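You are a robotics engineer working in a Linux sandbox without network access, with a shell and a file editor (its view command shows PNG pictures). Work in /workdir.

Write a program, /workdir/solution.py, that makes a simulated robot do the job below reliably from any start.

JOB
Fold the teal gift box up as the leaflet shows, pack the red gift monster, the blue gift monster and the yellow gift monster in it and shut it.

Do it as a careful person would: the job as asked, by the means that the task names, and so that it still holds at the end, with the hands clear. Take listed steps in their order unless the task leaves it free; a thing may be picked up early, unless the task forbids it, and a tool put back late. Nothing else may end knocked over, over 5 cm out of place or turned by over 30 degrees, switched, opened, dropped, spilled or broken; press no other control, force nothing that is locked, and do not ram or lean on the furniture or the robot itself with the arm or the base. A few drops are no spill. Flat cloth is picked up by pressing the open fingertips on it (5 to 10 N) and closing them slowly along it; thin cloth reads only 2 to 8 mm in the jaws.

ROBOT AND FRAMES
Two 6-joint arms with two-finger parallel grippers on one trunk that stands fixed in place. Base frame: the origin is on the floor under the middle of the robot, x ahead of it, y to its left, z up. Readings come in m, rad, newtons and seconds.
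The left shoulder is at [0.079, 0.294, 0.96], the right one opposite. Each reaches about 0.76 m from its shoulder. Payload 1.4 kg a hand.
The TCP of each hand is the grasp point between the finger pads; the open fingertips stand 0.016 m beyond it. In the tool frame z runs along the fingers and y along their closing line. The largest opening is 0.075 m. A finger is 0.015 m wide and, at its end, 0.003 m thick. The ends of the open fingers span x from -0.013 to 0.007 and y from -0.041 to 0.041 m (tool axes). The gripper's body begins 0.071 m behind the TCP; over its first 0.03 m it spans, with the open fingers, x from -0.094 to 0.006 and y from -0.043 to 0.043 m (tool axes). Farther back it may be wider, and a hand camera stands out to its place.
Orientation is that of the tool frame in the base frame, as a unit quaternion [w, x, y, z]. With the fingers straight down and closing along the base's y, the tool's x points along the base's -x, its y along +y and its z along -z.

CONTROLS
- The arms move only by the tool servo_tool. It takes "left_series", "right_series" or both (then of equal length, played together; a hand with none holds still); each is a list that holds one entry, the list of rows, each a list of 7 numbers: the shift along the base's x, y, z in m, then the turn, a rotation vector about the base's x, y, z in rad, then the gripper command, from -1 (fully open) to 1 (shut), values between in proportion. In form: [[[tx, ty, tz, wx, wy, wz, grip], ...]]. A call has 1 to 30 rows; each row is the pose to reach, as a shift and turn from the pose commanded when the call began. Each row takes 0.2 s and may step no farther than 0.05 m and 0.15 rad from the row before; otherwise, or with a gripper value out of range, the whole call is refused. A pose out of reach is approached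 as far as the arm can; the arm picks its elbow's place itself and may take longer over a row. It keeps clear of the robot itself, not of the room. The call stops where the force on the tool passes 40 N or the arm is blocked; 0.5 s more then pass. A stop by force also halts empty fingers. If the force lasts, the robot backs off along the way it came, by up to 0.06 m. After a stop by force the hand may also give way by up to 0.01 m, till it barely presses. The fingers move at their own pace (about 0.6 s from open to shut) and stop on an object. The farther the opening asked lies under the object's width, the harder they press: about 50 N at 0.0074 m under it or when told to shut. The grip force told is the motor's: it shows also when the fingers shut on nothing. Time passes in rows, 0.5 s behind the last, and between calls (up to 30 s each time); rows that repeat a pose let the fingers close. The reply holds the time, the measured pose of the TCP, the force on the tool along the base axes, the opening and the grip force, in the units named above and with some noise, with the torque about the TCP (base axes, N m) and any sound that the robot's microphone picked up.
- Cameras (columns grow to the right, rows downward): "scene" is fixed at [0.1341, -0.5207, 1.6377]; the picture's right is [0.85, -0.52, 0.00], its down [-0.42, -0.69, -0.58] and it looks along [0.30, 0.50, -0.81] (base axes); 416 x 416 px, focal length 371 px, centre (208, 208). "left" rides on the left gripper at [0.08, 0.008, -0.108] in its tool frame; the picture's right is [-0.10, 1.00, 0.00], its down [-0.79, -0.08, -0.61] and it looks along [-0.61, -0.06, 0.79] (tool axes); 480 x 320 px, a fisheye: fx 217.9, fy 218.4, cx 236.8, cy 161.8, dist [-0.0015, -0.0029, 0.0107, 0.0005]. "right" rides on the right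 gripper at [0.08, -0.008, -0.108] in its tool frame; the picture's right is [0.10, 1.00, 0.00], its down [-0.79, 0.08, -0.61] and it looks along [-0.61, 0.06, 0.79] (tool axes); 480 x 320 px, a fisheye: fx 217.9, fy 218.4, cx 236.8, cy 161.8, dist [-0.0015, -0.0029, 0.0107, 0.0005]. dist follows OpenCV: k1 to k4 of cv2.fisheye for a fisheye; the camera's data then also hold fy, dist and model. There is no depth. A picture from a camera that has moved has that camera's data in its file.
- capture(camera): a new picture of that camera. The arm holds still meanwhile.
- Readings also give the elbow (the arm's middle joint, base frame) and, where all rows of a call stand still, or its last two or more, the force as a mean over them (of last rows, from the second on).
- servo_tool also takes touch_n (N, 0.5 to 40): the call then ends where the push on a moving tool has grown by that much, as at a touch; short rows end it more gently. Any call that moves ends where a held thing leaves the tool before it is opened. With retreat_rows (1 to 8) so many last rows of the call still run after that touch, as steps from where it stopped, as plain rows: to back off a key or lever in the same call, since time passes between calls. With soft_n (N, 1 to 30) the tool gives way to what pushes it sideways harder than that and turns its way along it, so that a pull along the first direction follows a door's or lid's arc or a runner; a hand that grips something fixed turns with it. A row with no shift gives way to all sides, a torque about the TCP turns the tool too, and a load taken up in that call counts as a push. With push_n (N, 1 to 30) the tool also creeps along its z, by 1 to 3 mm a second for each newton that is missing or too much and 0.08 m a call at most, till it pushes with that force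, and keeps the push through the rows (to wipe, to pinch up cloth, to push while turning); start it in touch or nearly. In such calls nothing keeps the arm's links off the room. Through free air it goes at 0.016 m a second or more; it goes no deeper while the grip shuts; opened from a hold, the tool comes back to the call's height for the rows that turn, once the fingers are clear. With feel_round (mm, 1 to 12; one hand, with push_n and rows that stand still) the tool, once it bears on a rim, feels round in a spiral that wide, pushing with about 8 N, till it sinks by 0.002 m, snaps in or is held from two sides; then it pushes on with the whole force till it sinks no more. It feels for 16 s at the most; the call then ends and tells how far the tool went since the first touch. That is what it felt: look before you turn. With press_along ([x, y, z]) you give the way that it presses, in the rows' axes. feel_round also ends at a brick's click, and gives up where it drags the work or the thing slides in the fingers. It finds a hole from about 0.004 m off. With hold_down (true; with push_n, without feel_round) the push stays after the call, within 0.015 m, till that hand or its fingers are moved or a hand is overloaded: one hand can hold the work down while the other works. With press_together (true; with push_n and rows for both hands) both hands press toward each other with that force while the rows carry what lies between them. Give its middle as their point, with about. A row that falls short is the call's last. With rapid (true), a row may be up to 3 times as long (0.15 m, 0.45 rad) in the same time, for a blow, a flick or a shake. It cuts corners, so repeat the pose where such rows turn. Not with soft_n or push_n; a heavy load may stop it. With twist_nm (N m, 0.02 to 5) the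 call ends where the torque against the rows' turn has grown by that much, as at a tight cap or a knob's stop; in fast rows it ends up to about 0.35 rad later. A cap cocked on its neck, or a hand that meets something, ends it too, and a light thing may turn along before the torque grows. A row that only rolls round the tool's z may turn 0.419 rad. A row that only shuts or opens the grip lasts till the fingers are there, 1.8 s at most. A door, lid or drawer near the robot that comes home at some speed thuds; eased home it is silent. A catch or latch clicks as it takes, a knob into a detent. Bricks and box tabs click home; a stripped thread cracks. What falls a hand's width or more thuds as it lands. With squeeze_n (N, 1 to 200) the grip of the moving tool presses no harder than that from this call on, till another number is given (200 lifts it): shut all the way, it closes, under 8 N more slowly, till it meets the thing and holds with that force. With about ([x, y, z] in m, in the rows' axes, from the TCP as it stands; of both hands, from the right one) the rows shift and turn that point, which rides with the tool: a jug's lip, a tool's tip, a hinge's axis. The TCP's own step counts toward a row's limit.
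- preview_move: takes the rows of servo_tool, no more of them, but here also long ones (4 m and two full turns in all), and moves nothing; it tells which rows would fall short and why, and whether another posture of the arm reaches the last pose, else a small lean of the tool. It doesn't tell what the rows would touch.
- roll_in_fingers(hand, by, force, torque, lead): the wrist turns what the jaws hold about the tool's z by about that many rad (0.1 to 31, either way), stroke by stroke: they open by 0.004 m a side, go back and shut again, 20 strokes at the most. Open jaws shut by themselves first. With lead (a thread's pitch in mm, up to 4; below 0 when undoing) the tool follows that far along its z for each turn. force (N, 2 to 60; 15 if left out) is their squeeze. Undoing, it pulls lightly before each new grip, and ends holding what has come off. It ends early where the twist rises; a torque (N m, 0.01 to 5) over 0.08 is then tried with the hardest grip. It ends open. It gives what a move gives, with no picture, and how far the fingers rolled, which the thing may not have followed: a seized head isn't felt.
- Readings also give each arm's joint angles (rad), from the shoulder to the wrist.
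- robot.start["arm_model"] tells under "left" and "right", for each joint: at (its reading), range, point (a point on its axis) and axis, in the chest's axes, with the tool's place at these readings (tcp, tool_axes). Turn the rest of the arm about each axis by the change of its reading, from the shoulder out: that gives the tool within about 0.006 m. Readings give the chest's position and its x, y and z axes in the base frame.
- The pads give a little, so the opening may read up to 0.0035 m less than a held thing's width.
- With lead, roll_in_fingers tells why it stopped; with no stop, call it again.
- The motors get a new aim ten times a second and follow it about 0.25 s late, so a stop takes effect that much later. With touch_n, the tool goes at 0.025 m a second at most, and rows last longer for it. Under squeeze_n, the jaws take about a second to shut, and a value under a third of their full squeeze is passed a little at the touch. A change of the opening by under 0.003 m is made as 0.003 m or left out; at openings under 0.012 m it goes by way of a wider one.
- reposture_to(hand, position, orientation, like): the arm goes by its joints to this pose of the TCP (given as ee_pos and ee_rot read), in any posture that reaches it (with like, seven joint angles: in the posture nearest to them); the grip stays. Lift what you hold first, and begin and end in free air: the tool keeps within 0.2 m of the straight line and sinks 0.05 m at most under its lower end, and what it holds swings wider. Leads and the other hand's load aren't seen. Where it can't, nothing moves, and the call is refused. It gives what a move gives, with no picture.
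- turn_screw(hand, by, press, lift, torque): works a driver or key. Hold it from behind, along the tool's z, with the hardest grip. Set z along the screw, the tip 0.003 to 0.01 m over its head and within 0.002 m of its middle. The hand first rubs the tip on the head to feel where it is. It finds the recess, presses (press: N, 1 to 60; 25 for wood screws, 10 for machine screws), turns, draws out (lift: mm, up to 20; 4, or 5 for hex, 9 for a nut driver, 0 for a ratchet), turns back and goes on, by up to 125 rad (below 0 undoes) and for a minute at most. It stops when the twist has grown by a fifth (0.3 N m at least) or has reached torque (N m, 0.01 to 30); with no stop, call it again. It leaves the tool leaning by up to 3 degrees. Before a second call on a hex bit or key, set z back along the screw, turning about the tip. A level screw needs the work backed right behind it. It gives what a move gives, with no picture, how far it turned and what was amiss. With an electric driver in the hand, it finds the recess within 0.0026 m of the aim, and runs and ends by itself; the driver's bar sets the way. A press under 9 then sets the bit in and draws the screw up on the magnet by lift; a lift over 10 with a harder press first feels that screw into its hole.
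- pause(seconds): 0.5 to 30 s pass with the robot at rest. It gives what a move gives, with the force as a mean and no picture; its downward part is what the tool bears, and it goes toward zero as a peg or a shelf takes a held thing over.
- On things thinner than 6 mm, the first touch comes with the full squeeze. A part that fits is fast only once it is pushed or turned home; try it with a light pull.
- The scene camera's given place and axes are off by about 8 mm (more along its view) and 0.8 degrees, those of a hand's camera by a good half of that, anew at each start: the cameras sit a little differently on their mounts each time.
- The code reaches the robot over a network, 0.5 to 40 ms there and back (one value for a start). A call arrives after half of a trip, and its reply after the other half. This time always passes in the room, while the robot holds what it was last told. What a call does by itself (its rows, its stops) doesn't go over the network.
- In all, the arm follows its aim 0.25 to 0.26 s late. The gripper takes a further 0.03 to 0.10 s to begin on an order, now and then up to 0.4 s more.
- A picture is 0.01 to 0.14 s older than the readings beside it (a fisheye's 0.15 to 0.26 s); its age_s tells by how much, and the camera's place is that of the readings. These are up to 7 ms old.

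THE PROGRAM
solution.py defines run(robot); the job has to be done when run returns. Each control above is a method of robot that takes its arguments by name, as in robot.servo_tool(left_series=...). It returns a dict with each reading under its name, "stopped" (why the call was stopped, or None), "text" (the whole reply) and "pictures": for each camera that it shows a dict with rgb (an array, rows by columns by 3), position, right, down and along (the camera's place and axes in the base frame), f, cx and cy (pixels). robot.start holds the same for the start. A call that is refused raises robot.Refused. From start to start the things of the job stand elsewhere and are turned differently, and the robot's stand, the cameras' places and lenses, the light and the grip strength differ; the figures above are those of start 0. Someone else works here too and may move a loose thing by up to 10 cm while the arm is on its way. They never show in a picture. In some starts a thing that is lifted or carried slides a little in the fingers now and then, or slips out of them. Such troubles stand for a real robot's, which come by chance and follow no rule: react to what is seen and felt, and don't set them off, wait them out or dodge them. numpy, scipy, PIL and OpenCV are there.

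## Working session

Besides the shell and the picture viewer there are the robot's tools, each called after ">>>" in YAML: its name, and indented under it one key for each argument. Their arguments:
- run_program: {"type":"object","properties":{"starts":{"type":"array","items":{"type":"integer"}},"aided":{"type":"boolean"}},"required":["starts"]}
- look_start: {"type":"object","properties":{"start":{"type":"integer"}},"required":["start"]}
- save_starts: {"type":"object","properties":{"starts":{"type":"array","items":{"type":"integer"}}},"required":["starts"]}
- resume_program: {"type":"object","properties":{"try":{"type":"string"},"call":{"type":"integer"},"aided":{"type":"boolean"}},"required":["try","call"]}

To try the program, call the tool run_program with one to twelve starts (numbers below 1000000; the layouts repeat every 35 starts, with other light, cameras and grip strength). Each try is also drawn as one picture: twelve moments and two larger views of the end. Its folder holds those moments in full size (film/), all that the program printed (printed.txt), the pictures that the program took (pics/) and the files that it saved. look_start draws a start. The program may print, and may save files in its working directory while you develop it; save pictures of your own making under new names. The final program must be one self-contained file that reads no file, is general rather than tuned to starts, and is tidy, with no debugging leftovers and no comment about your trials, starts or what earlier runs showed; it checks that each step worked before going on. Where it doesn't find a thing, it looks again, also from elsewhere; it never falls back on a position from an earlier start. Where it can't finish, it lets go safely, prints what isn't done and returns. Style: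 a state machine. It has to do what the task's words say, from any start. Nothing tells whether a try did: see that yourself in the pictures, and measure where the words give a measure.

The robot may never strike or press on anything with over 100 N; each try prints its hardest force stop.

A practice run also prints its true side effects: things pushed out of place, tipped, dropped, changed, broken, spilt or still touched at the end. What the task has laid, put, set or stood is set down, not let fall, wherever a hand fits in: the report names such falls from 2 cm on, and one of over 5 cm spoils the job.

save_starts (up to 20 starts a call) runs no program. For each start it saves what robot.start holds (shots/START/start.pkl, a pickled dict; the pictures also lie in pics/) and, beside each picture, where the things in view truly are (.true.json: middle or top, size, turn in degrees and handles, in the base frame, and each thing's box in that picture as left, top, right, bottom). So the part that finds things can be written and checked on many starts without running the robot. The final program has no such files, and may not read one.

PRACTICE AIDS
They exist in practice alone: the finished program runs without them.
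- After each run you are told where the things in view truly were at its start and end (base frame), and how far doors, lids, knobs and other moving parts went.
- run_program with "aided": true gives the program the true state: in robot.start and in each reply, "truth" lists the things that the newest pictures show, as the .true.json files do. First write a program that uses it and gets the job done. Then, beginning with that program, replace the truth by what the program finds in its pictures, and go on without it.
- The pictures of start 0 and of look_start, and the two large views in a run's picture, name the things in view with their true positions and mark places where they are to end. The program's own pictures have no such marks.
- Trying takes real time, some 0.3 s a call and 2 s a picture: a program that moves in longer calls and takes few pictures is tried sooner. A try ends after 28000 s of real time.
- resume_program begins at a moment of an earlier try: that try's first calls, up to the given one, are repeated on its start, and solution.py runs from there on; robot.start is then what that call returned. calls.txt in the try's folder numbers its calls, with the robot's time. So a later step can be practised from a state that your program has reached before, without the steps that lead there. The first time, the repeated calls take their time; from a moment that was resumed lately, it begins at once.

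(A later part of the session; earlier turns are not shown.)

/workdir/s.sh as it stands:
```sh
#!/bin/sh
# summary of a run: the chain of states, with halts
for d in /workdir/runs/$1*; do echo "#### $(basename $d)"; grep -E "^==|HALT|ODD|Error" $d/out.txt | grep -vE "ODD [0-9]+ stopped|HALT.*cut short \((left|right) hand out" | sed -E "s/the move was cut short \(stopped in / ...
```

>>> run_program:
  starts: [41,60,63,65,68,69,61,51]
  aided: true

```text
start 41: the program ran to its end; ended at 657 s after 432 calls; force stops 0; side effects: none; picture: runs/093_start41/film.png
truly, at the start (base frame, m): teal gift box middle [0.508, 0.072, 0.741], turned -35.0 degrees; gift monster middle [0.544, -0.208, 0.76], turned 69.0 degrees; teal gift box inside top [0.509, 0.073, 0.743], turned -35.0 degrees; gift monster middle [0.468, -0.18, 0.759], turned 69.0 degrees; gift monster middle [0.393, -0.152, 0.76], turned 69.0 degrees; teal gift box left front ear middle [0.357, 0.054, 0.741], turned to -0.0 degrees (shut 90.0, open 0.0); teal gift box left side middle [0.414, 0.136, 0.741], turned to 0.0 degrees (shut 90.0, open 0.0); teal gift box front wall middle [0.452, -0.01, 0.741], turned to -0.0 degrees (shut 90.0, open 0.0); teal gift box wall top middle [0.436, -0.033, 0.741], turned to -0.0 degrees (shut 90.0, open 0.0); teal gift box inner wall middle [0.42, -0.055, 0.741], turned to -0.0 degrees (shut 90.0, open 0.0); teal gift box left back ear middle [0.47, 0.217, 0.741], turned to 0.0 degrees (shut 90.0, open 0.0); teal gift box back wall middle [0.564, 0.153, 0.741], turned to -0.0 degrees (shut 90.0, open 0.0); teal gift box left lid wing middle [0.534, 0.291, 0.741], turned to 0.0 degrees (shut 90.0, open 0.0); teal gift box right front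 ear middle [0.544, -0.075, 0.741], turned to -0.0 degrees (shut 90.0, open 0.0); teal gift box right side middle [0.601, 0.007, 0.741], turned to 0.0 degrees (shut 90.0, open 0.0); gift tray middle [0.469, -0.18, 0.745], turned 69.0 degrees
truly, at the end (base frame, m): teal gift box wall top middle [0.39, -0.009, 0.791], turned to 84.2 degrees (shut 90.0, open 0.0); teal gift box front wall middle [0.389, -0.012, 0.766], turned to 89.4 degrees (shut 90.0, open 0.0); teal gift box inner wall middle [0.39, -0.005, 0.767], turned to 95.0 degrees (shut 90.0, open 0.0); teal gift box back wall middle [0.42, 0.134, 0.766], turned to 87.6 degrees (shut 90.0, open 0.0); teal gift box lid middle [0.406, 0.068, 0.788], turned to 94.8 degrees (shut 90.0, open 0.0); teal gift box left lid wing middle [0.324, 0.082, 0.769], turned to 94.4 degrees (shut 90.0, open 0.0); teal gift box left side middle [0.318, 0.079, 0.766], turned to 91.2 degrees (shut 90.0, open 0.0); gift tray middle [0.469, -0.18, 0.745], turned 69.0 degrees; teal gift box right side middle [0.491, 0.043, 0.766], turned to 91.5 degrees (shut 90.0, open 0.0)
truly, parts that move: teal gift box left front ear turns from 90 (shut) to 0 (open) degrees: -0 at the start, -78.9 to 172 on the way, 89.6 at the end; teal gift box left side turns from 90 (shut) to 0 (open) degrees: 0 at the start, -3.2 to 161.2 on the way, 91.2 at the end; teal gift box front wall turns from 90 (shut) to 0 (open) degrees: -0 at the start, -0 to 90.7 on the way, 89.4 at the end; teal gift box wall top turns from 90 (shut) to 0 (open) degrees: -0 at the start, -0 to 97.8 on the way, 84.2 at the end; teal gift box inner wall turns from 90 (shut) to 0 (open) degrees: -0 at the start, -0 to 109.8 on the way, 95 at the end; teal gift box left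 back ear turns from 90 (shut) to 0 (open) degrees: 0 at the start, -78.9 to 172.1 on the way, 89.5 at the end; teal gift box back wall turns from 90 (shut) to 0 (open) degrees: -0 at the start, -2.1 to 90.5 on the way, 87.6 at the end; teal gift box left lid wing turns from 90 (shut) to 0 (open) degrees: 0 at the start, 0 to 172 on the way, 94.4 at the end

start 60: the program ran to its end; ended at 766 s after 506 calls; force stops 0; side effects: none; picture: runs/093_start60/film.png
truly, at the start (base frame, m): teal gift box middle [0.327, 0.198, 0.741], turned 4.0 degrees; gift monster middle [0.435, -0.256, 0.76], turned 17.0 degrees; teal gift box inside top [0.327, 0.2, 0.743], turned 4.0 degrees; gift monster middle [0.411, -0.178, 0.759], turned 17.0 degrees; gift monster middle [0.387, -0.102, 0.76], turned 17.0 degrees; teal gift box front wall middle [0.334, 0.1, 0.741], turned to -0.0 degrees (shut 90.0, open 0.0); teal gift box wall top middle [0.336, 0.072, 0.741], turned to -0.0 degrees (shut 90.0, open 0.0); teal gift box inner wall middle [0.338, 0.045, 0.741], turned to -0.0 degrees (shut 90.0, open 0.0); teal gift box left front ear middle [0.221, 0.091, 0.741], turned to -0.0 degrees (shut 90.0, open 0.0); teal gift box left side middle [0.214, 0.19, 0.741], turned to 0.0 degrees (shut 90.0, open 0.0); teal gift box right front ear middle [0.448, 0.107, 0.741], turned to -0.0 degrees (shut 90.0, open 0.0); teal gift box right side middle [0.441, 0.207, 0.741], turned to 0.0 degrees (shut 90.0, open 0.0); gift tray middle [0.411, -0.179, 0.745], turned 17.0 degrees; teal gift box back wall middle [0.32, 0.297, 0.741], turned to -0.0 degrees (shut 90.0, open 0.0); teal gift box left back ear middle [0.207, 0.288, 0.741], turned to 0.0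 degrees (shut 90.0, open 0.0); teal gift box right back ear middle [0.434, 0.305, 0.741], turned to 0.0 degrees (shut 90.0, open 0.0)
truly, at the end (base frame, m): teal gift box wall top middle [0.43, 0.011, 0.791], turned to 83.4 degrees (shut 90.0, open 0.0); teal gift box front wall middle [0.43, 0.008, 0.766], turned to 89.5 degrees (shut 90.0, open 0.0); teal gift box inner wall middle [0.43, 0.015, 0.767], turned to 95.7 degrees (shut 90.0, open 0.0); teal gift box back wall middle [0.423, 0.157, 0.766], turned to 87.6 degrees (shut 90.0, open 0.0); teal gift box lid middle [0.426, 0.089, 0.787], turned to 95.1 degrees (shut 90.0, open 0.0); teal gift box left side middle [0.338, 0.077, 0.766], turned to 91.0 degrees (shut 90.0, open 0.0); teal gift box left lid wing middle [0.343, 0.083, 0.768], turned to 93.6 degrees (shut 90.0, open 0.0); gift tray middle [0.411, -0.179, 0.745], turned 17.0 degrees; teal gift box right side middle [0.515, 0.086, 0.766], turned to 91.5 degrees (shut 90.0, open 0.0); gift box leaflet middle [0.802, 0.185, 0.873], turned -86.0 degrees; orange jumper middle [0.563, -0.437, 0.769], its own corners (two of the hem, then the upper outer ends) [[0.669, -0.444, 0.744], [0.465, -0.507, 0.743], [0.509, -0.448, 0.743], [0.56, -0.386, 0.743]], the middle of its top edge [0.594, -0.491, 0.741], 17% lying open
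truly, parts that move: teal gift box front wall turns from 90 (shut) to 0 (open) degrees: -0 at the start, -0 to 90.7 on the way, 89.5 at the end; teal gift box wall top turns from 90 (shut) to 0 (open) degrees: -0 at the start, -0 to 98.2 on the way, 83.4 at the end; teal gift box inner wall turns from 90 (shut) to 0 (open) degrees: -0 at the start, -0 to 110.9 on the way, 95.7 at the end; teal gift box left front ear turns from 90 (shut) to 0 (open) degrees: -0 at the start, -78.9 to 172 on the way, 89.6 at the end; teal gift box left side turns from 90 (shut) to 0 (open) degrees: 0 at the start, -2.8 to 161.3 on the way, 91 at the end; teal gift box right front ear turns from 90 (shut) to 0 (open) degrees: -0 at the start, -75.6 to 172 on the way, 89.6 at the end; teal gift box right side turns from 90 (shut) to 0 (open) degrees: 0 at the start, -0.1 to 160.1 on the way, 91.5 at the end; teal gift box back wall turns from 90 (shut) to 0 (open) degrees: -0 at the start, -1.9 to 90.5 on the way, 87.6 at the end

start 63: the program ran to its end; ended at 991 s after 570 calls; force stops 2, the hardest at 40 N; side effects: none; picture: runs/093_start63/film.png
truly, at the start (base frame, m): teal gift box middle [0.335, 0.264, 0.741], turned -22.0 degrees; gift monster middle [0.47, -0.03, 0.76], turned 161.0 degrees; teal gift box inside top [0.336, 0.265, 0.743], turned -22.0 degrees; gift monster middle [0.443, -0.106, 0.759], turned 161.0 degrees; gift monster middle [0.417, -0.182, 0.76], turned 161.0 degrees; teal gift box front wall middle [0.299, 0.172, 0.741], turned to -0.0 degrees (shut 90.0, open 0.0); teal gift box wall top middle [0.289, 0.146, 0.741], turned to -0.0 degrees (shut 90.0, open 0.0); teal gift box right side middle [0.441, 0.222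, 0.741], turned to 0.0 degrees (shut 90.0, open 0.0); teal gift box right front ear middle [0.404, 0.129, 0.741], turned to -0.0 degrees (shut 90.0, open 0.0); teal gift box inner wall middle [0.279, 0.12, 0.741], turned to -0.0 degrees (shut 90.0, open 0.0); teal gift box left side middle [0.23, 0.305, 0.741], turned to 0.0 degrees (shut 90.0, open 0.0); teal gift box left front ear middle [0.193, 0.213, 0.741], turned to -0.0 degrees (shut 90.0, open 0.0); teal gift box back wall middle [0.372, 0.355, 0.741], turned to -0.0 degrees (shut 90.0, open 0.0); teal gift box right back ear middle [0.477, 0.313, 0.741], turned to 0.0 degrees (shut 90.0, open 0.0); teal gift box left back ear middle [0.266, 0.397, 0.741], turned to 0.0 degrees (shut 90.0, open 0.0); teal gift box lid middle [0.406, 0.442, 0.741], turned to 0.0 degrees (shut 90.0, open 0.0)
truly, at the end (base frame, m): teal gift box middle [0.452, 0.174, 0.741], turned -19.0 degrees; gift monster middle [0.391, 0.188, 0.759], turned -174.0 degrees; teal gift box inside top [0.452, 0.175, 0.743], turned -19.0 degrees; gift monster middle [0.502, 0.139, 0.758], turned 97.0 degrees; gift monster middle [0.404, 0.149, 0.766], turned 170.0 degrees; teal gift box lid flap middle [0.47, 0.228, 0.902], turned to 66.8 degrees (shut 90.0, open 0.0); teal gift box left lid wing middle [0.398, 0.274, 0.831], turned to 95.8 degrees (shut 90.0, open 0.0); teal gift box lid middle [0.482, 0.265, 0.833], turned to 75.2 degrees (shut 90.0, open 0.0); teal gift box wall top middle [0.429, 0.106, 0.791], turned to 80.1 degrees (shut 90.0, open 0.0); teal gift box left back ear middle [0.413, 0.256, 0.767], turned to 99.8 degrees (shut 90.0, open 0.0); teal gift box right lid wing middle [0.555, 0.221, 0.831], turned to 96.0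 degrees (shut 90.0, open 0.0); teal gift box front wall middle [0.428, 0.103, 0.766], turned to 89.5 degrees (shut 90.0, open 0.0); teal gift box inner wall middle [0.43, 0.11, 0.768], turned to 98.9 degrees (shut 90.0, open 0.0); teal gift box left side middle [0.367, 0.202, 0.766], turned to 88.6 degrees (shut 90.0, open 0.0); teal gift box back wall middle [0.482, 0.264, 0.754], turned to 31.3 degrees (shut 90.0, open 0.0); gift tray middle [0.443, -0.107, 0.745], turned 161.0 degrees
truly, parts that move: teal gift box front wall turns from 90 (shut) to 0 (open) degrees: -0 at the start, -0 to 90.6 on the way, 89.5 at the end; teal gift box wall top turns from 90 (shut) to 0 (open) degrees: -0 at the start, -0.1 to 92.6 on the way, 80.1 at the end; teal gift box right side turns from 90 (shut) to 0 (open) degrees: 0 at the start, -0.1 to 160.1 on the way, 88.6 at the end; teal gift box right front ear turns from 90 (shut) to 0 (open) degrees: -0 at the start, -75.8 to 172 on the way, 89.6 at the end; teal gift box inner wall turns from 90 (shut) to 0 (open) degrees: -0 at the start, -0 to 108 on the way, 98.9 at the end; teal gift box left side turns from 90 (shut) to 0 (open) degrees: 0 at the start, 0 to 161.5 on the way, 88.6 at the end; teal gift box left front ear turns from 90 (shut) to 0 (open) degrees: -0 at the start, -78.9 to 172 on the way, 89.9 at the end; teal gift box back wall turns from 90 (shut) to 0 (open) degrees: -0 at the start, -1.7 to 90.5 on the way, 31.3 at the end

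start 65: the program ran to its end; ended at 735 s after 493 calls; force stops 0; side effects: none; picture: runs/093_start65/film.png
truly, at the start (base frame, m): teal gift box middle [0.369, 0.122, 0.741], turned -128.0 degrees; gift monster middle [0.582, -0.205, 0.76], turned 93.0 degrees; teal gift box inside top [0.37, 0.121, 0.743], turned -128.0 degrees; gift monster middle [0.501, -0.209, 0.759], turned 93.0 degrees; gift monster middle [0.421, -0.214, 0.76], turned 93.0 degrees; teal gift box right side middle [0.299, 0.032, 0.741], turned to 0.0 degrees (shut 90.0, open 0.0); teal gift box front wall middle [0.291, 0.182, 0.741], turned to -0.0 degrees (shut 90.0, open 0.0); teal gift box right front ear middle [0.22, 0.093, 0.741], turned to -0.0 degrees (shut 90.0, open 0.0); teal gift box wall top middle [0.269, 0.199, 0.741], turned to -0.0 degrees (shut 90.0, open 0.0); teal gift box inner wall middle [0.247, 0.216, 0.741], turned to -0.0 degrees (shut 90.0, open 0.0); teal gift box back wall middle [0.447, 0.061, 0.741], turned to -0.0 degrees (shut 90.0, open 0.0); teal gift box right back ear middle [0.377, -0.028, 0.741], turned to 0.0 degrees (shut 90.0, open 0.0); teal gift box left side middle [0.438, 0.211, 0.741], turned to 0.0 degrees (shut 90.0, open 0.0); teal gift box left front ear middle [0.359, 0.273, 0.741], turned to -0.0 degrees (shut 90.0, open 0.0); teal gift box left back ear middle [0.516, 0.151, 0.741], turned to 0.0 degrees (shut 90.0, open 0.0); teal gift box lid middle [0.521, 0.004, 0.741], turned to 0.0 degrees (shut 90.0, open 0.0)
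truly, at the end (base frame, m): teal gift box middle [0.403, 0.069, 0.741], turned -8.0 degrees; teal gift box wall top middle [0.393, -0.001, 0.791], turned to 83.7 degrees (shut 90.0, open 0.0); teal gift box front wall middle [0.392, -0.005, 0.766], turned to 89.5 degrees (shut 90.0, open 0.0); teal gift box inner wall middle [0.393, 0.002, 0.767], turned to 95.4 degrees (shut 90.0, open 0.0); teal gift box back wall middle [0.414, 0.143, 0.766], turned to 87.6 degrees (shut 90.0, open 0.0); teal gift box lid middle [0.404, 0.076, 0.787], turned to 95.0 degrees (shut 90.0, open 0.0); teal gift box left lid wing middle [0.322, 0.086, 0.769], turned to 95.3 degrees (shut 90.0, open 0.0); teal gift box left side middle [0.316, 0.082, 0.766], turned to 90.8 degrees (shut 90.0, open 0.0); teal gift box right side middle [0.491, 0.056, 0.766], turned to 91.5 degrees (shut 90.0, open 0.0); gift tray middle [0.502, -0.209, 0.745], turned 93.0 degrees
truly, parts that move: teal gift box right side turns from 90 (shut) to 0 (open) degrees: 0 at the start, -0.1 to 160 on the way, 91.5 at the end; teal gift box front wall turns from 90 (shut) to 0 (open) degrees: -0 at the start, -0 to 90.6 on the way, 89.5 at the end; teal gift box right front ear turns from 90 (shut) to 0 (open) degrees: -0 at the start, -75.3 to 172 on the way, 89.6 at the end; teal gift box wall top turns from 90 (shut) to 0 (open) degrees: -0 at the start, -0.1 to 97.9 on the way, 83.7 at the end; teal gift box inner wall turns from 90 (shut) to 0 (open) degrees: -0 at the start, -0 to 110.2 on the way, 95.4 at the end; teal gift box back wall turns from 90 (shut) to 0 (open) degrees: -0 at the start, -1.7 to 90.5 on the way, 87.6 at the end; teal gift box right back ear turns from 90 (shut) to 0 (open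) degrees: 0 at the start, -75.3 to 172 on the way, 89.5 at the end; teal gift box left side turns from 90 (shut) to 0 (open) degrees: 0 at the start, -0.7 to 161.3 on the way, 90.8 at the end

start 68: the program ran to its end; ended at 693 s after 455 calls; force stops 0; side effects: none; picture: runs/093_start68/film.png
truly, at the start (base frame, m): teal gift box middle [0.534, 0.1, 0.741], turned -169.0 degrees; gift monster middle [0.342, -0.112, 0.76], turned -165.0 degrees; teal gift box inside top [0.534, 0.099, 0.743], turned -169.0 degrees; gift monster middle [0.363, -0.19, 0.759], turned -165.0 degrees; gift monster middle [0.385, -0.267, 0.76], turned -165.0 degrees; gift tray middle [0.363, -0.189, 0.745], turned -165.0 degrees; teal gift box right side middle [0.422, 0.079, 0.741], turned to 0.0 degrees (shut 90.0, open 0.0); teal gift box right front ear middle [0.403, 0.177, 0.741], turned to -0.0 degrees (shut 90.0, open 0.0); teal gift box right back ear middle [0.441, -0.018, 0.741], turned to 0.0 degrees (shut 90.0, open 0.0); teal gift box right lid wing middle [0.47, -0.111, 0.741], turned to 0.0 degrees (shut 90.0, open 0.0); teal gift box front wall middle [0.515, 0.197, 0.741], turned to -0.0 degrees (shut 90.0, open 0.0); teal gift box wall top middle [0.51, 0.225, 0.741], turned to -0.0 degrees (shut 90.0, open 0.0); teal gift box back wall middle [0.553, 0.003, 0.741], turned to -0.0 degrees (shut 90.0, open 0.0); teal gift box inner wall middle [0.504, 0.252, 0.741], turned to -0.0 degrees (shut 90.0, open 0.0); teal gift box lid flap middle [0.587, -0.176, 0.741], turned to 0.0 degrees (shut 90.0, open 0.0); teal gift box lid middle [0.57, -0.088, 0.741], turned to 0.0 degrees (shut 90.0, open 0.0)
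truly, at the end (base frame, m): teal gift box wall top middle [0.406, -0.01, 0.791], turned to 84.3 degrees (shut 90.0, open 0.0); teal gift box front wall middle [0.405, -0.013, 0.766], turned to 89.4 degrees (shut 90.0, open 0.0); teal gift box inner wall middle [0.406, -0.006, 0.767], turned to 94.8 degrees (shut 90.0, open 0.0); teal gift box back wall middle [0.43, 0.134, 0.766], turned to 87.6 degrees (shut 90.0, open 0.0); teal gift box lid middle [0.419, 0.067, 0.787], turned to 94.9 degrees (shut 90.0, open 0.0); teal gift box left lid wing middle [0.337, 0.079, 0.769], turned to 94.1 degrees (shut 90.0, open 0.0); gift tray middle [0.363, -0.189, 0.745], turned -165.0 degrees; teal gift box left side middle [0.331, 0.075, 0.766], turned to 91.2 degrees (shut 90.0, open 0.0); teal gift box right side middle [0.505, 0.045, 0.766], turned to 91.5 degrees (shut 90.0, open 0.0)
truly, parts that move: teal gift box right side turns from 90 (shut) to 0 (open) degrees: 0 at the start, -0.1 to 159.7 on the way, 91.5 at the end; teal gift box right front ear turns from 90 (shut) to 0 (open) degrees: -0 at the start, -74.7 to 172 on the way, 89.6 at the end; teal gift box right back ear turns from 90 (shut) to 0 (open) degrees: 0 at the start, -74.7 to 172 on the way, 89.5 at the end; teal gift box right lid wing turns from 90 (shut) to 0 (open) degrees: 0 at the start, 0 to 172 on the way, 94.2 at the end; teal gift box front wall turns from 90 (shut) to 0 (open) degrees: -0 at the start, -0 to 90.7 on the way, 89.4 at the end; teal gift box wall top turns from 90 (shut) to 0 (open) degrees: -0 at the start, -0 to 98.1 on the way, 84.3 at the end; teal gift box back wall turns from 90 (shut) to 0 (open) degrees: -0 at the start, -2.3 to 90.6 on the way, 87.6 at the end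; teal gift box inner wall turns from 90 (shut) to 0 (open) degrees: -0 at the start, -0 to 110 on the way, 94.8 at the end

start 69: the program ran to its end; ended at 637 s after 423 calls; force stops 0; side effects: none; picture: runs/093_start69/film.png
truly, at the start (base frame, m): teal gift box middle [0.359, 0.175, 0.741], turned -38.0 degrees; gift monster middle [0.562, -0.183, 0.76], turned 110.0 degrees; teal gift box inside top [0.36, 0.177, 0.743], turned -38.0 degrees; gift monster middle [0.486, -0.21, 0.759], turned 110.0 degrees; gift monster middle [0.411, -0.238, 0.76], turned 110.0 degrees; teal gift box front wall middle [0.298, 0.098, 0.741], turned to -0.0 degrees (shut 90.0, open 0.0); teal gift box wall top middle [0.281, 0.076, 0.741], turned to -0.0 degrees (shut 90.0, open 0.0); teal gift box inner wall middle [0.264, 0.054, 0.741], turned to -0.0 degrees (shut 90.0, open 0.0); teal gift box right front ear middle [0.386, 0.026, 0.741], turned to -0.0 degrees (shut 90.0, open 0.0); teal gift box right side middle [0.448, 0.105, 0.741], turned to 0.0 degrees (shut 90.0, open 0.0); teal gift box left front ear middle [0.208, 0.167, 0.741], turned to -0.0 degrees (shut 90.0, open 0.0); gift tray middle [0.487, -0.21, 0.745], turned 110.0 degrees; teal gift box left side middle [0.27, 0.245, 0.741], turned to 0.0 degrees (shut 90.0, open 0.0); teal gift box back wall middle [0.42, 0.253, 0.741], turned to -0.0 degrees (shut 90.0, open 0.0); teal gift box right back ear middle [0.509, 0.182, 0.741], turned to 0.0 degrees (shut 90.0, open 0.0); teal gift box left back ear middle [0.331, 0.323, 0.741], turned to 0.0 degrees (shut 90.0, open 0.0)
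truly, at the end (base frame, m): teal gift box wall top middle [0.4, -0.023, 0.791], turned to 83.7 degrees (shut 90.0, open 0.0); teal gift box front wall middle [0.399, -0.027, 0.766], turned to 89.5 degrees (shut 90.0, open 0.0); teal gift box inner wall middle [0.4, -0.02, 0.767], turned to 95.4 degrees (shut 90.0, open 0.0); teal gift box back wall middle [0.419, 0.121, 0.766], turned to 87.6 degrees (shut 90.0, open 0.0); teal gift box lid middle [0.41, 0.054, 0.788], turned to 94.7 degrees (shut 90.0, open 0.0); teal gift box left lid wing middle [0.328, 0.063, 0.769], turned to 95.2 degrees (shut 90.0, open 0.0); teal gift box left side middle [0.321, 0.059, 0.766], turned to 91.0 degrees (shut 90.0, open 0.0); teal gift box right side middle [0.497, 0.035, 0.766], turned to 91.5 degrees (shut 90.0, open 0.0); gift tray middle [0.487, -0.21, 0.745], turned 110.0 degrees
truly, parts that move: teal gift box front wall turns from 90 (shut) to 0 (open) degrees: -0 at the start, -0 to 90.6 on the way, 89.5 at the end; teal gift box wall top turns from 90 (shut) to 0 (open) degrees: -0 at the start, -0 to 98.4 on the way, 83.7 at the end; teal gift box inner wall turns from 90 (shut) to 0 (open) degrees: -0 at the start, -0 to 109.4 on the way, 95.4 at the end; teal gift box right front ear turns from 90 (shut) to 0 (open) degrees: -0 at the start, -77.6 to 172 on the way, 89.6 at the end; teal gift box right side turns from 90 (shut) to 0 (open) degrees: 0 at the start, -0.1 to 160.7 on the way, 91.5 at the end; teal gift box left front ear turns from 90 (shut) to 0 (open) degrees: -0 at the start, -78.9 to 172 on the way, 89.6 at the end; teal gift box left side turns from 90 (shut) to 0 (open) degrees: 0 at the start, -2.8 to 161.3 on the way, 91 at the end; teal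 gift box back wall turns from 90 (shut) to 0 (open) degrees: -0 at the start, -2.1 to 90.5 on the way, 87.6 at the end

start 61: the program ran to its end; ended at 838 s after 539 calls; force stops 0; side effects: none; picture: runs/093_start61/film.png
truly, at the start (base frame, m): teal gift box middle [0.387, 0.177, 0.741], turned 72.0 degrees; gift monster middle [0.319, -0.275, 0.76], turned 27.0 degrees; teal gift box inside top [0.386, 0.177, 0.743], turned 72.0 degrees; gift monster middle [0.283, -0.203, 0.759], turned 27.0 degrees; gift monster middle [0.246, -0.132, 0.76], turned 27.0 degrees; gift tray middle [0.283, -0.204, 0.745], turned 27.0 degrees; teal gift box left side middle [0.351, 0.069, 0.741], turned to 0.0 degrees (shut 90.0, open 0.0); teal gift box left back ear middle [0.258, 0.1, 0.741], turned to 0.0 degrees (shut 90.0, open 0.0); teal gift box back wall middle [0.294, 0.208, 0.741], turned to -0.0 degrees (shut 90.0, open 0.0); teal gift box left front ear middle [0.446, 0.037, 0.741], turned to -0.0 degrees (shut 90.0, open 0.0); teal gift box left lid wing middle [0.169, 0.141, 0.741], turned to 0.0 degrees (shut 90.0, open 0.0); teal gift box front wall middle [0.481, 0.145, 0.741], turned to -0.0 degrees (shut 90.0, open 0.0); teal gift box lid middle [0.205, 0.238, 0.741], turned to -0.0 degrees (shut 90.0, open 0.0); teal gift box wall top middle [0.507, 0.137, 0.741], turned to -0.0 degrees (shut 90.0, open 0.0); teal gift box right side middle [0.423, 0.284, 0.741], turned to -0.0 degrees (shut 90.0, open 0.0); teal gift box inner wall middle [0.533, 0.128, 0.741], turned to -0.0 degrees (shut 90.0, open 0.0)
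truly, at the end (base frame, m): teal gift box wall top middle [0.417, -0.032, 0.791], turned to 84.6 degrees (shut 90.0, open 0.0); teal gift box front wall middle [0.417, -0.035, 0.766], turned to 89.4 degrees (shut 90.0, open 0.0); teal gift box inner wall middle [0.417, -0.028, 0.767], turned to 94.6 degrees (shut 90.0, open 0.0); teal gift box back wall middle [0.424, 0.114, 0.766], turned to 87.6 degrees (shut 90.0, open 0.0); teal gift box lid middle [0.421, 0.046, 0.787], turned to 95.1 degrees (shut 90.0, open 0.0); teal gift box left lid wing middle [0.338, 0.048, 0.769], turned to 94.5 degrees (shut 90.0, open 0.0); teal gift box left side middle [0.332, 0.044, 0.766], turned to 91.4 degrees (shut 90.0, open 0.0); gift tray middle [0.283, -0.204, 0.745], turned 27.0 degrees; teal gift box right side middle [0.509, 0.035, 0.766], turned to 91.5 degrees (shut 90.0, open 0.0); gift box leaflet middle [0.78, 0.17, 0.873], turned -93.0 degrees
truly, parts that move: teal gift box left side turns from 90 (shut) to 0 (open) degrees: 0 at the start, -0.6 to 161.2 on the way, 91.4 at the end; teal gift box left back ear turns from 90 (shut) to 0 (open) degrees: 0 at the start, -78.9 to 172 on the way, 89.5 at the end; teal gift box back wall turns from 90 (shut) to 0 (open) degrees: -0 at the start, -2.5 to 90.5 on the way, 87.6 at the end; teal gift box left front ear turns from 90 (shut) to 0 (open) degrees: -0 at the start, -78.9 to 172 on the way, 89.6 at the end; teal gift box left lid wing turns from 90 (shut) to 0 (open) degrees: 0 at the start, 0 to 172 on the way, 94.5 at the end; teal gift box front wall turns from 90 (shut) to 0 (open) degrees: -0 at the start, -0 to 91 on the way, 89.4 at the end; teal gift box lid turns from 90 (shut) to 0 (open) degrees: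 -0 at the start, -0.5 to 95.1 on the way, 95.1 at the end; teal gift box wall top turns from 90 (shut) to 0 (open) degrees: -0 at the start, -0.1 to 98.1 on the way, 84.6 at the end

start 51: the program ran to its end; ended at 740 s after 498 calls; force stops 1, the hardest at 40 N; side effects: none; picture: runs/093_start51/film.png
truly, at the start (base frame, m): teal gift box middle [0.355, 0.197, 0.741], turned -159.0 degrees; gift monster middle [0.262, -0.147, 0.76], turned -105.0 degrees; teal gift box inside top [0.356, 0.196, 0.743], turned -159.0 degrees; gift monster middle [0.341, -0.168, 0.759], turned -105.0 degrees; gift monster middle [0.418, -0.189, 0.76], turned -105.0 degrees; teal gift box right back ear middle [0.284, 0.065, 0.741], turned to 0.0 degrees (shut 90.0, open 0.0); teal gift box back wall middle [0.391, 0.105, 0.741], turned to -0.0 degrees (shut 90.0, open 0.0); teal gift box right side middle [0.249, 0.157, 0.741], turned to 0.0 degrees (shut 90.0, open 0.0); teal gift box right lid wing middle [0.329, -0.022, 0.741], turned to 0.0 degrees (shut 90.0, open 0.0); teal gift box lid middle [0.424, 0.018, 0.741], turned to 0.0 degrees (shut 90.0, open 0.0); gift tray middle [0.34, -0.168, 0.745], turned -105.0 degrees; teal gift box left back ear middle [0.496, 0.146, 0.741], turned to 0.0 degrees (shut 90.0, open 0.0); teal gift box right front ear middle [0.214, 0.25, 0.741], turned to -0.0 degrees (shut 90.0, open 0.0); teal gift box front wall middle [0.32, 0.29, 0.741], turned to -0.0 degrees (shut 90.0, open 0.0); teal gift box left side middle [0.462, 0.238, 0.741], turned to 0.0 degrees (shut 90.0, open 0.0); teal gift box left lid wing middle [0.521, 0.052, 0.741], turned to 0.0 degrees (shut 90.0, open 0.0)
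truly, at the end (base frame, m): teal gift box wall top middle [0.431, -0.023, 0.791], turned to 83.5 degrees (shut 90.0, open 0.0); teal gift box front wall middle [0.431, -0.026, 0.766], turned to 89.5 degrees (shut 90.0, open 0.0); teal gift box inner wall middle [0.431, -0.019, 0.767], turned to 95.6 degrees (shut 90.0, open 0.0); teal gift box back wall middle [0.432, 0.123, 0.766], turned to 87.6 degrees (shut 90.0, open 0.0); teal gift box lid middle [0.432, 0.055, 0.787], turned to 95.0 degrees (shut 90.0, open 0.0); gift tray middle [0.359, -0.172, 0.745], turned -105.0 degrees; teal gift box left side middle [0.343, 0.048, 0.766], turned to 89.8 degrees (shut 90.0, open 0.0); teal gift box left lid wing middle [0.349, 0.053, 0.769], turned to 94.1 degrees (shut 90.0, open 0.0); teal gift box right side middle [0.52, 0.048, 0.766], turned to 91.6 degrees (shut 90.0, open 0.0); gift box leaflet middle [0.83, 0.253, 0.873], turned -80.0 degrees; orange jumper middle [0.613, -0.437, 0.769], its own corners (two of the hem, then the upper outer ends) [[0.719, -0.444, 0.744], [0.515, -0.508, 0.743], [0.559, -0.448, 0.743], [0.61, -0.386, 0.743]], the middle of its top edge [0.644, -0.492, 0.741], 17% lying open
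truly, parts that move: teal gift box right back ear turns from 90 (shut) to 0 (open) degrees: 0 at the start, -76.1 to 172.1 on the way, 89.5 at the end; teal gift box back wall turns from 90 (shut) to 0 (open) degrees: -0 at the start, -2.3 to 90.5 on the way, 87.6 at the end; teal gift box right side turns from 90 (shut) to 0 (open) degrees: 0 at the start, -0.1 to 160.2 on the way, 91.6 at the end; teal gift box right lid wing turns from 90 (shut) to 0 (open) degrees: 0 at the start, 0 to 172 on the way, 94.8 at the end; teal gift box lid turns from 90 (shut) to 0 (open) degrees: 0 at the start, -0.7 to 95 on the way, 95 at the end; teal gift box left back ear turns from 90 (shut) to 0 (open) degrees: 0 at the start, -78.4 to 172.1 on the way, 89.4 at the end; teal gift box right front ear turns from 90 (shut) to 0 (open) degrees: -0 at the start, -76.2 to 172 on the way, 89.6 at the end; teal gift box front wall turns from 90 (shut) to 0 (open) degrees: -0 at the start, -0 to 90.7 on the way, 89.5 at the end
```

```bash
cd /workdir; ./s.sh 093 1300
```

```text
#### 093_start41
push@24 push@35 study@46 sides@66 pSL@91 pSR@107 tELf@124 fELf@136 fELb@150 tERf@166 fERf@178 fERb@193 tip@208 FW@219 [237 cc] drag@243 rWL@254 pWL@268 rWR@281 pWR@295 drag@308 BW@319 LF@330 red@341 blue@365 yellow@389 shut@412 
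== END ('done',) after call 432 t=656.8 box [404  61 741] -12 t0 FW=89 WT=84 IW=95 BW=88 LID=95 LF=85 LS=91 LFE=90? LBE=90? LLW=94 RS=92? RFE=90 RBE=90 RLW=94
#### 093_start51
push@24 push@35 study@46 sides@66 pSL@91 pSR@107 tELf@124 fELf@136 fELb@150 tERf@164 fERf@176 fERb@192 [205 row 3 (left hand): F 40 N ] fERb@214 drag@229 fERb@240 tip@255 FW@266 [284 cc] drag@290 rWL@301 pWL@315 rWR@328 pWR@342 drag@355 BW@367 LF@378 red@389 blue@415 yellow@441 shut@467 [471 the box is not as it was] shut@478 
== END ('done',) after call 498 t=739.6 box [432  48 741] 0 t0 FW=90 WT=84 IW=96 BW=88 LID=95 LF=85 LS=90 LFE=90? LBE=89? LLW=94 RS=92 RFE=90? RBE=90? RLW=95?
#### 093_start60
push@19 push@30 push@41 push@52 push@63 study@74 sides@90 pSL@115 pSR@132 tELf@148 drag@160 fELf@171 fELb@189 tERf@204 fERf@216 fERb@231 fERb@249 tip@265 FW@276 [282 {'left  (row 17: the arm would meet the other arm; short by 0.01 m and 0.017] [283 {'left  (row 1: the arm would meet the other arm; short by 0.031 m and 0.07 ] [284 {'right  (row 1: the arm would meet the other arm; short by 0.038 m and 0.10] FW@292 [307 cc] drag@313 rWL@325 pWL@339 rWR@352 pWR@366 drag@379 BW@391 LF@402 red@413 blue@437 [455 the right hand cannot reach [457. 108. 855.]] yellow@462 shut@486 
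== END ('done',) after call 506 t=766.3 box [427  82 741] 3 t0 FW=90 WT=83 IW=96 BW=88 LID=95 LF=85 LS=91 LFE=90? LBE=90 LLW=94 RS=92? RFE=90 RBE=90 RLW=94?
#### 093_start61
push@24 push@35 push@46 push@57 push@68 push@79 study@90 sides@110 pSL@135 pSR@152 tELf@168 fELf@180 fELb@194 tERf@209 fERf@221 fERb@235 tip@249 drag@260 FW@272 [277 {'left  (row 5: the arm would meet the robot's body; short by 0.014 m and 0.] [278 {'left  (row 1: the arm would meet the robot's body; short by 0.011 m and 0.] [279 {'left  (row 1: the arm would meet the robot's body; short by 0.012 m and 0.] [280 {'left  (row 1: the arm would meet the robot's body; short by 0.012 m and 0.] [281 {'left  (row 1: the arm would meet the robot's body; short by 0.01 m and 0.0] [282 {'left  (row 1: the arm would meet the robot's body; short by 0.01 m and 0.0] [283 {'left  (row 1: the arm would meet the robot's body; short by 0.012 m and 0.] [284 {'left  (row 1: the arm would meet the robot's body; short by 0.011 m and 0.] [285 {'left  (row 1: the arm would meet the robot's body; short by 0.011 m and 0.] [286 {'left  (row 1: the arm would meet the robot's body; short by 0.011 m and 0.] [287 {'left  (row 2: the arm would meet the robot's body; short by 0.005 m and 0.] [288 {'right  (row 1: the arm is stretched; short by 0.037 m and 0.087 rad)'}] FW@297 [302 {'left  (row 5: the arm would meet the robot's body; short by 0.003 m and 0.] [303 {'left  (row 1: the arm would meet the robot's body;
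== END ('done',) after call 539 t=838.2 box [420  39 741] -3 t0 FW=89 WT=85 IW=95 BW=88 LID=95 LF=84? LS=91 LFE=90? LBE=90 LLW=94 RS=92 RFE=90? RBE=90 RLW=95
#### 093_start63
push@19 push@30 [36 row 6 (left hand): F 40 N ] push@45 study@56 sides@76 pSL@101 pSR@117 tELf@133 drag@145 fELf@156 fELb@171 tERf@187 fERf@199 fERb@214 drag@229 tip@240 FW@251 [268 cc] drag@274 rWL@285 pWL@299 drag@312 rWR@324 pWR@338 [344 row 12 (right hand): F 40 N ] pWR@353 drag@366 BW@378 LF@389 red@400 drag@424 blue@436 yellow@462 drag@488 shut@500 drag@520 [524 the box is not as it was] drag@530 [535 the left hand is empty] drag@544 [548 the box is not as it was] drag@557 [561 the box is not as it was] drag@570 
== END ('drag',) after call 570 t=991.0 box [452 174 741] -19 t0 FW=90 WT=80 IW=99 BW=31 LID=75 LF=67 LS=89 LFE=90? LBE=100 LLW=96 RS=89? RFE=90? RBE=100? RLW=96
#### 093_start65
push@24 push@35 study@46 sides@66 pSL@91 pSR@107 tELf@123 fELf@135 fELb@149 tERf@164 fERf@176 fERb@194 tip@209 FW@220 seat@256 FW@284 [297 cc] drag@303 rWL@314 pWL@328 rWR@341 pWR@355 drag@368 BW@379 LF@390 red@401 blue@423 yellow@446 shut@473 
== END ('done',) after call 493 t=735.0 box [403  69 741] -8 t0 FW=90 WT=84 IW=95 BW=88 LID=95 LF=85 LS=91 LFE=90 LBE=90 LLW=95 RS=92? RFE=90? RBE=90 RLW=94?
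#### 093_start68
push@24 push@35 push@46 study@57 sides@77 pSL@102 pSR@119 tELf@137 fELf@149 fELb@163 tERf@179 fERf@191 fERb@205 drag@220 tip@231 FW@242 [259 cc] drag@265 rWL@276 pWL@290 rWR@303 pWR@317 drag@330 BW@342 LF@353 red@364 blue@387 yellow@411 shut@435 
== END ('done',) after call 455 t=692.6 box [418  60 741] -10 t0 FW=89 WT=84 IW=95 BW=88 LID=95 LF=85 LS=91 LFE=90 LBE=90 LLW=94 RS=92 RFE=90 RBE=90? RLW=94?
#### 093_start69
push@24 study@35 sides@55 pSL@80 pSR@98 tELf@114 fELf@126 fELb@144 tERf@158 fERf@170 fERb@184 tip@200 FW@211 [228 cc] drag@234 rWL@245 pWL@259 rWR@272 pWR@286 drag@299 BW@311 LF@322 red@333 blue@357 yellow@380 shut@403 
== END ('done',) after call 423 t=637.2 box [409  47 741] -8 t0 FW=90 WT=84 IW=95 BW=88 LID=95 LF=85? LS=91 LFE=90? LBE=90 LLW=95 RS=92 RFE=90 RBE=90 RLW=94
```

```bash
cd /workdir; ls; wc -l src/*; cat s.sh st.sh; ./s.sh 093 220
```

```text
build.sh
dev.py
dry.py
ed.py
lg.py
o.sh
old
pics
runs
s.sh
sheet.py
shots
solution.py
src
st.sh
start0
tmp
view.py
   109 src/a_geom.py
   296 src/b_arm.py
   126 src/c_box.py
   211 src/d_sight.py
   226 src/e_eyes.py
   136 src/f_table.py
   861 src/g_job.py
     8 src/h_run.py
   110 src/z_dev.py
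  2083 total
#!/bin/sh
# summary of a run: the chain of states, with halts
for d in /workdir/runs/$1*; do echo "#### $(basename $d)"; grep -E "^==|HALT|ODD|Error" $d/out.txt | grep -vE "ODD [0-9]+ stopped|HALT.*cut short \((left|right) hand out" | sed -E "s/the move was cut short \(stopped in //; s/the force on the tool passed its limit at/F/; s/\(the readings.*//; s/hand out of reach, approached as far as the arm can': .row [0-9]+//; s/\{'heard': 'click, click'\}/cc/; s/ \(hand on some.*//" | awk '/^== END/{print "\n" $0;next} /^==/{sub(/^== /,""); sub(/ after call /,"@"); sub(/ t=.*/,""); gsub(/ left/,"L"); gsub(/ right/,"R"); gsub(/ front/,"f"); gsub(/ back/,"b"); printf "%s ",$0; next} {sub(/^ +/,""); sub(/^(HALT|ODD) /,""); printf "[%s] ", substr($0,1,80)}' | sed 's/turn_ear/tE/g; s/fold_ear/fE/g; s/press_side/pS/g; s/raise_wing/rW/g; s/press_wing/pW/g; s/survey@0 //; s/raise_sides/sides/g; s/tip_forward/tip/g; s/front_wall/FW/g; s/back_wall/BW/g; s/lid_flap/LF/g; s/pack //g; s/ real=.*box/ box/' | cut -c1-${2:-1500}; done
#!/bin/sh
# st.sh run_start 'state regex' 'angles to keep' : the lines of these states
awk "/^== /{n=0} /^== ($2)/{n=1} n==1" runs/$1/out.txt | grep -vE "^[0-9 ]+(READY|MON)" | python3 -c "
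import sys,re
keep='$3'.split()
for l in sys.stdin:
    l=l.rstrip(); l=re.sub(r' ([A-Z]+)[=:]\S+',lambda m:m[0] if m[1] in keep else '',l); l=l.replace(' t0','').replace('after call ','@'); print(l[:${4:-170}])"
#### 093_start41
push@24 push@35 study@46 sides@66 pSL@91 pSR@107 tELf@124 fELf@136 fELb@150 tERf@166 fERf@178 fERb@193 tip@208 FW@219 [237 cc] drag@243 rWL@254 pWL@268 rWR@281 pWR@295 drag@308 BW@319 LF@330 red@341 blue@365 yellow@389 s
== END ('done',) after call 432 t=656.8 box [404  61 741] -12 t0 FW=89 WT=84 IW=95 BW=88 LID=95 LF=85 LS=91 LFE=90? LBE=90? LLW=94 RS=92? RFE=90 RBE=90 RLW=94
#### 093_start51
push@24 push@35 study@46 sides@66 pSL@91 pSR@107 tELf@124 fELf@136 fELb@150 tERf@164 fERf@176 fERb@192 [205 row 3 (left hand): F 40 N ] fERb@214 drag@229 fERb@240 tip@255 FW@266 [284 cc] drag@290 rWL@301 pWL@315 rWR@328 
== END ('done',) after call 498 t=739.6 box [432  48 741] 0 t0 FW=90 WT=84 IW=96 BW=88 LID=95 LF=85 LS=90 LFE=90? LBE=89? LLW=94 RS=92 RFE=90? RBE=90? RLW=95?
#### 093_start60
push@19 push@30 push@41 push@52 push@63 study@74 sides@90 pSL@115 pSR@132 tELf@148 drag@160 fELf@171 fELb@189 tERf@204 fERf@216 fERb@231 fERb@249 tip@265 FW@276 [282 {'left  (row 17: the arm would meet the other arm; sho
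== END ('done',) after call 506 t=766.3 box [427  82 741] 3 t0 FW=90 WT=83 IW=96 BW=88 LID=95 LF=85 LS=91 LFE=90? LBE=90 LLW=94 RS=92? RFE=90 RBE=90 RLW=94?
#### 093_start61
push@24 push@35 push@46 push@57 push@68 push@79 study@90 sides@110 pSL@135 pSR@152 tELf@168 fELf@180 fELb@194 tERf@209 fERf@221 fERb@235 tip@249 drag@260 FW@272 [277 {'left  (row 5: the arm would meet the robot's body; s
== END ('done',) after call 539 t=838.2 box [420  39 741] -3 t0 FW=89 WT=85 IW=95 BW=88 LID=95 LF=84? LS=91 LFE=90? LBE=90 LLW=94 RS=92 RFE=90? RBE=90 RLW=95
#### 093_start63
push@19 push@30 [36 row 6 (left hand): F 40 N ] push@45 study@56 sides@76 pSL@101 pSR@117 tELf@133 drag@145 fELf@156 fELb@171 tERf@187 fERf@199 fERb@214 drag@229 tip@240 FW@251 [268 cc] drag@274 rWL@285 pWL@299 drag@312 
== END ('drag',) after call 570 t=991.0 box [452 174 741] -19 t0 FW=90 WT=80 IW=99 BW=31 LID=75 LF=67 LS=89 LFE=90? LBE=100 LLW=96 RS=89? RFE=90? RBE=100? RLW=96
#### 093_start65
push@24 push@35 study@46 sides@66 pSL@91 pSR@107 tELf@123 fELf@135 fELb@149 tERf@164 fERf@176 fERb@194 tip@209 FW@220 seat@256 FW@284 [297 cc] drag@303 rWL@314 pWL@328 rWR@341 pWR@355 drag@368 BW@379 LF@390 red@401 blue@
== END ('done',) after call 493 t=735.0 box [403  69 741] -8 t0 FW=90 WT=84 IW=95 BW=88 LID=95 LF=85 LS=91 LFE=90 LBE=90 LLW=95 RS=92? RFE=90? RBE=90 RLW=94?
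#### 093_start68
push@24 push@35 push@46 study@57 sides@77 pSL@102 pSR@119 tELf@137 fELf@149 fELb@163 tERf@179 fERf@191 fERb@205 drag@220 tip@231 FW@242 [259 cc] drag@265 rWL@276 pWL@290 rWR@303 pWR@317 drag@330 BW@342 LF@353 red@364 blu
== END ('done',) after call 455 t=692.6 box [418  60 741] -10 t0 FW=89 WT=84 IW=95 BW=88 LID=95 LF=85 LS=91 LFE=90 LBE=90 LLW=94 RS=92 RFE=90 RBE=90? RLW=94?
#### 093_start69
push@24 study@35 sides@55 pSL@80 pSR@98 tELf@114 fELf@126 fELb@144 tERf@158 fERf@170 fERb@184 tip@200 FW@211 [228 cc] drag@234 rWL@245 pWL@259 rWR@272 pWR@286 drag@299 BW@311 LF@322 red@333 blue@357 yellow@380 shut@403 
== END ('done',) after call 423 t=637.2 box [409  47 741] -8 t0 FW=90 WT=84 IW=95 BW=88 LID=95 LF=85? LS=91 LFE=90? LBE=90 LLW=95 RS=92 RFE=90 RBE=90 RLW=94
```

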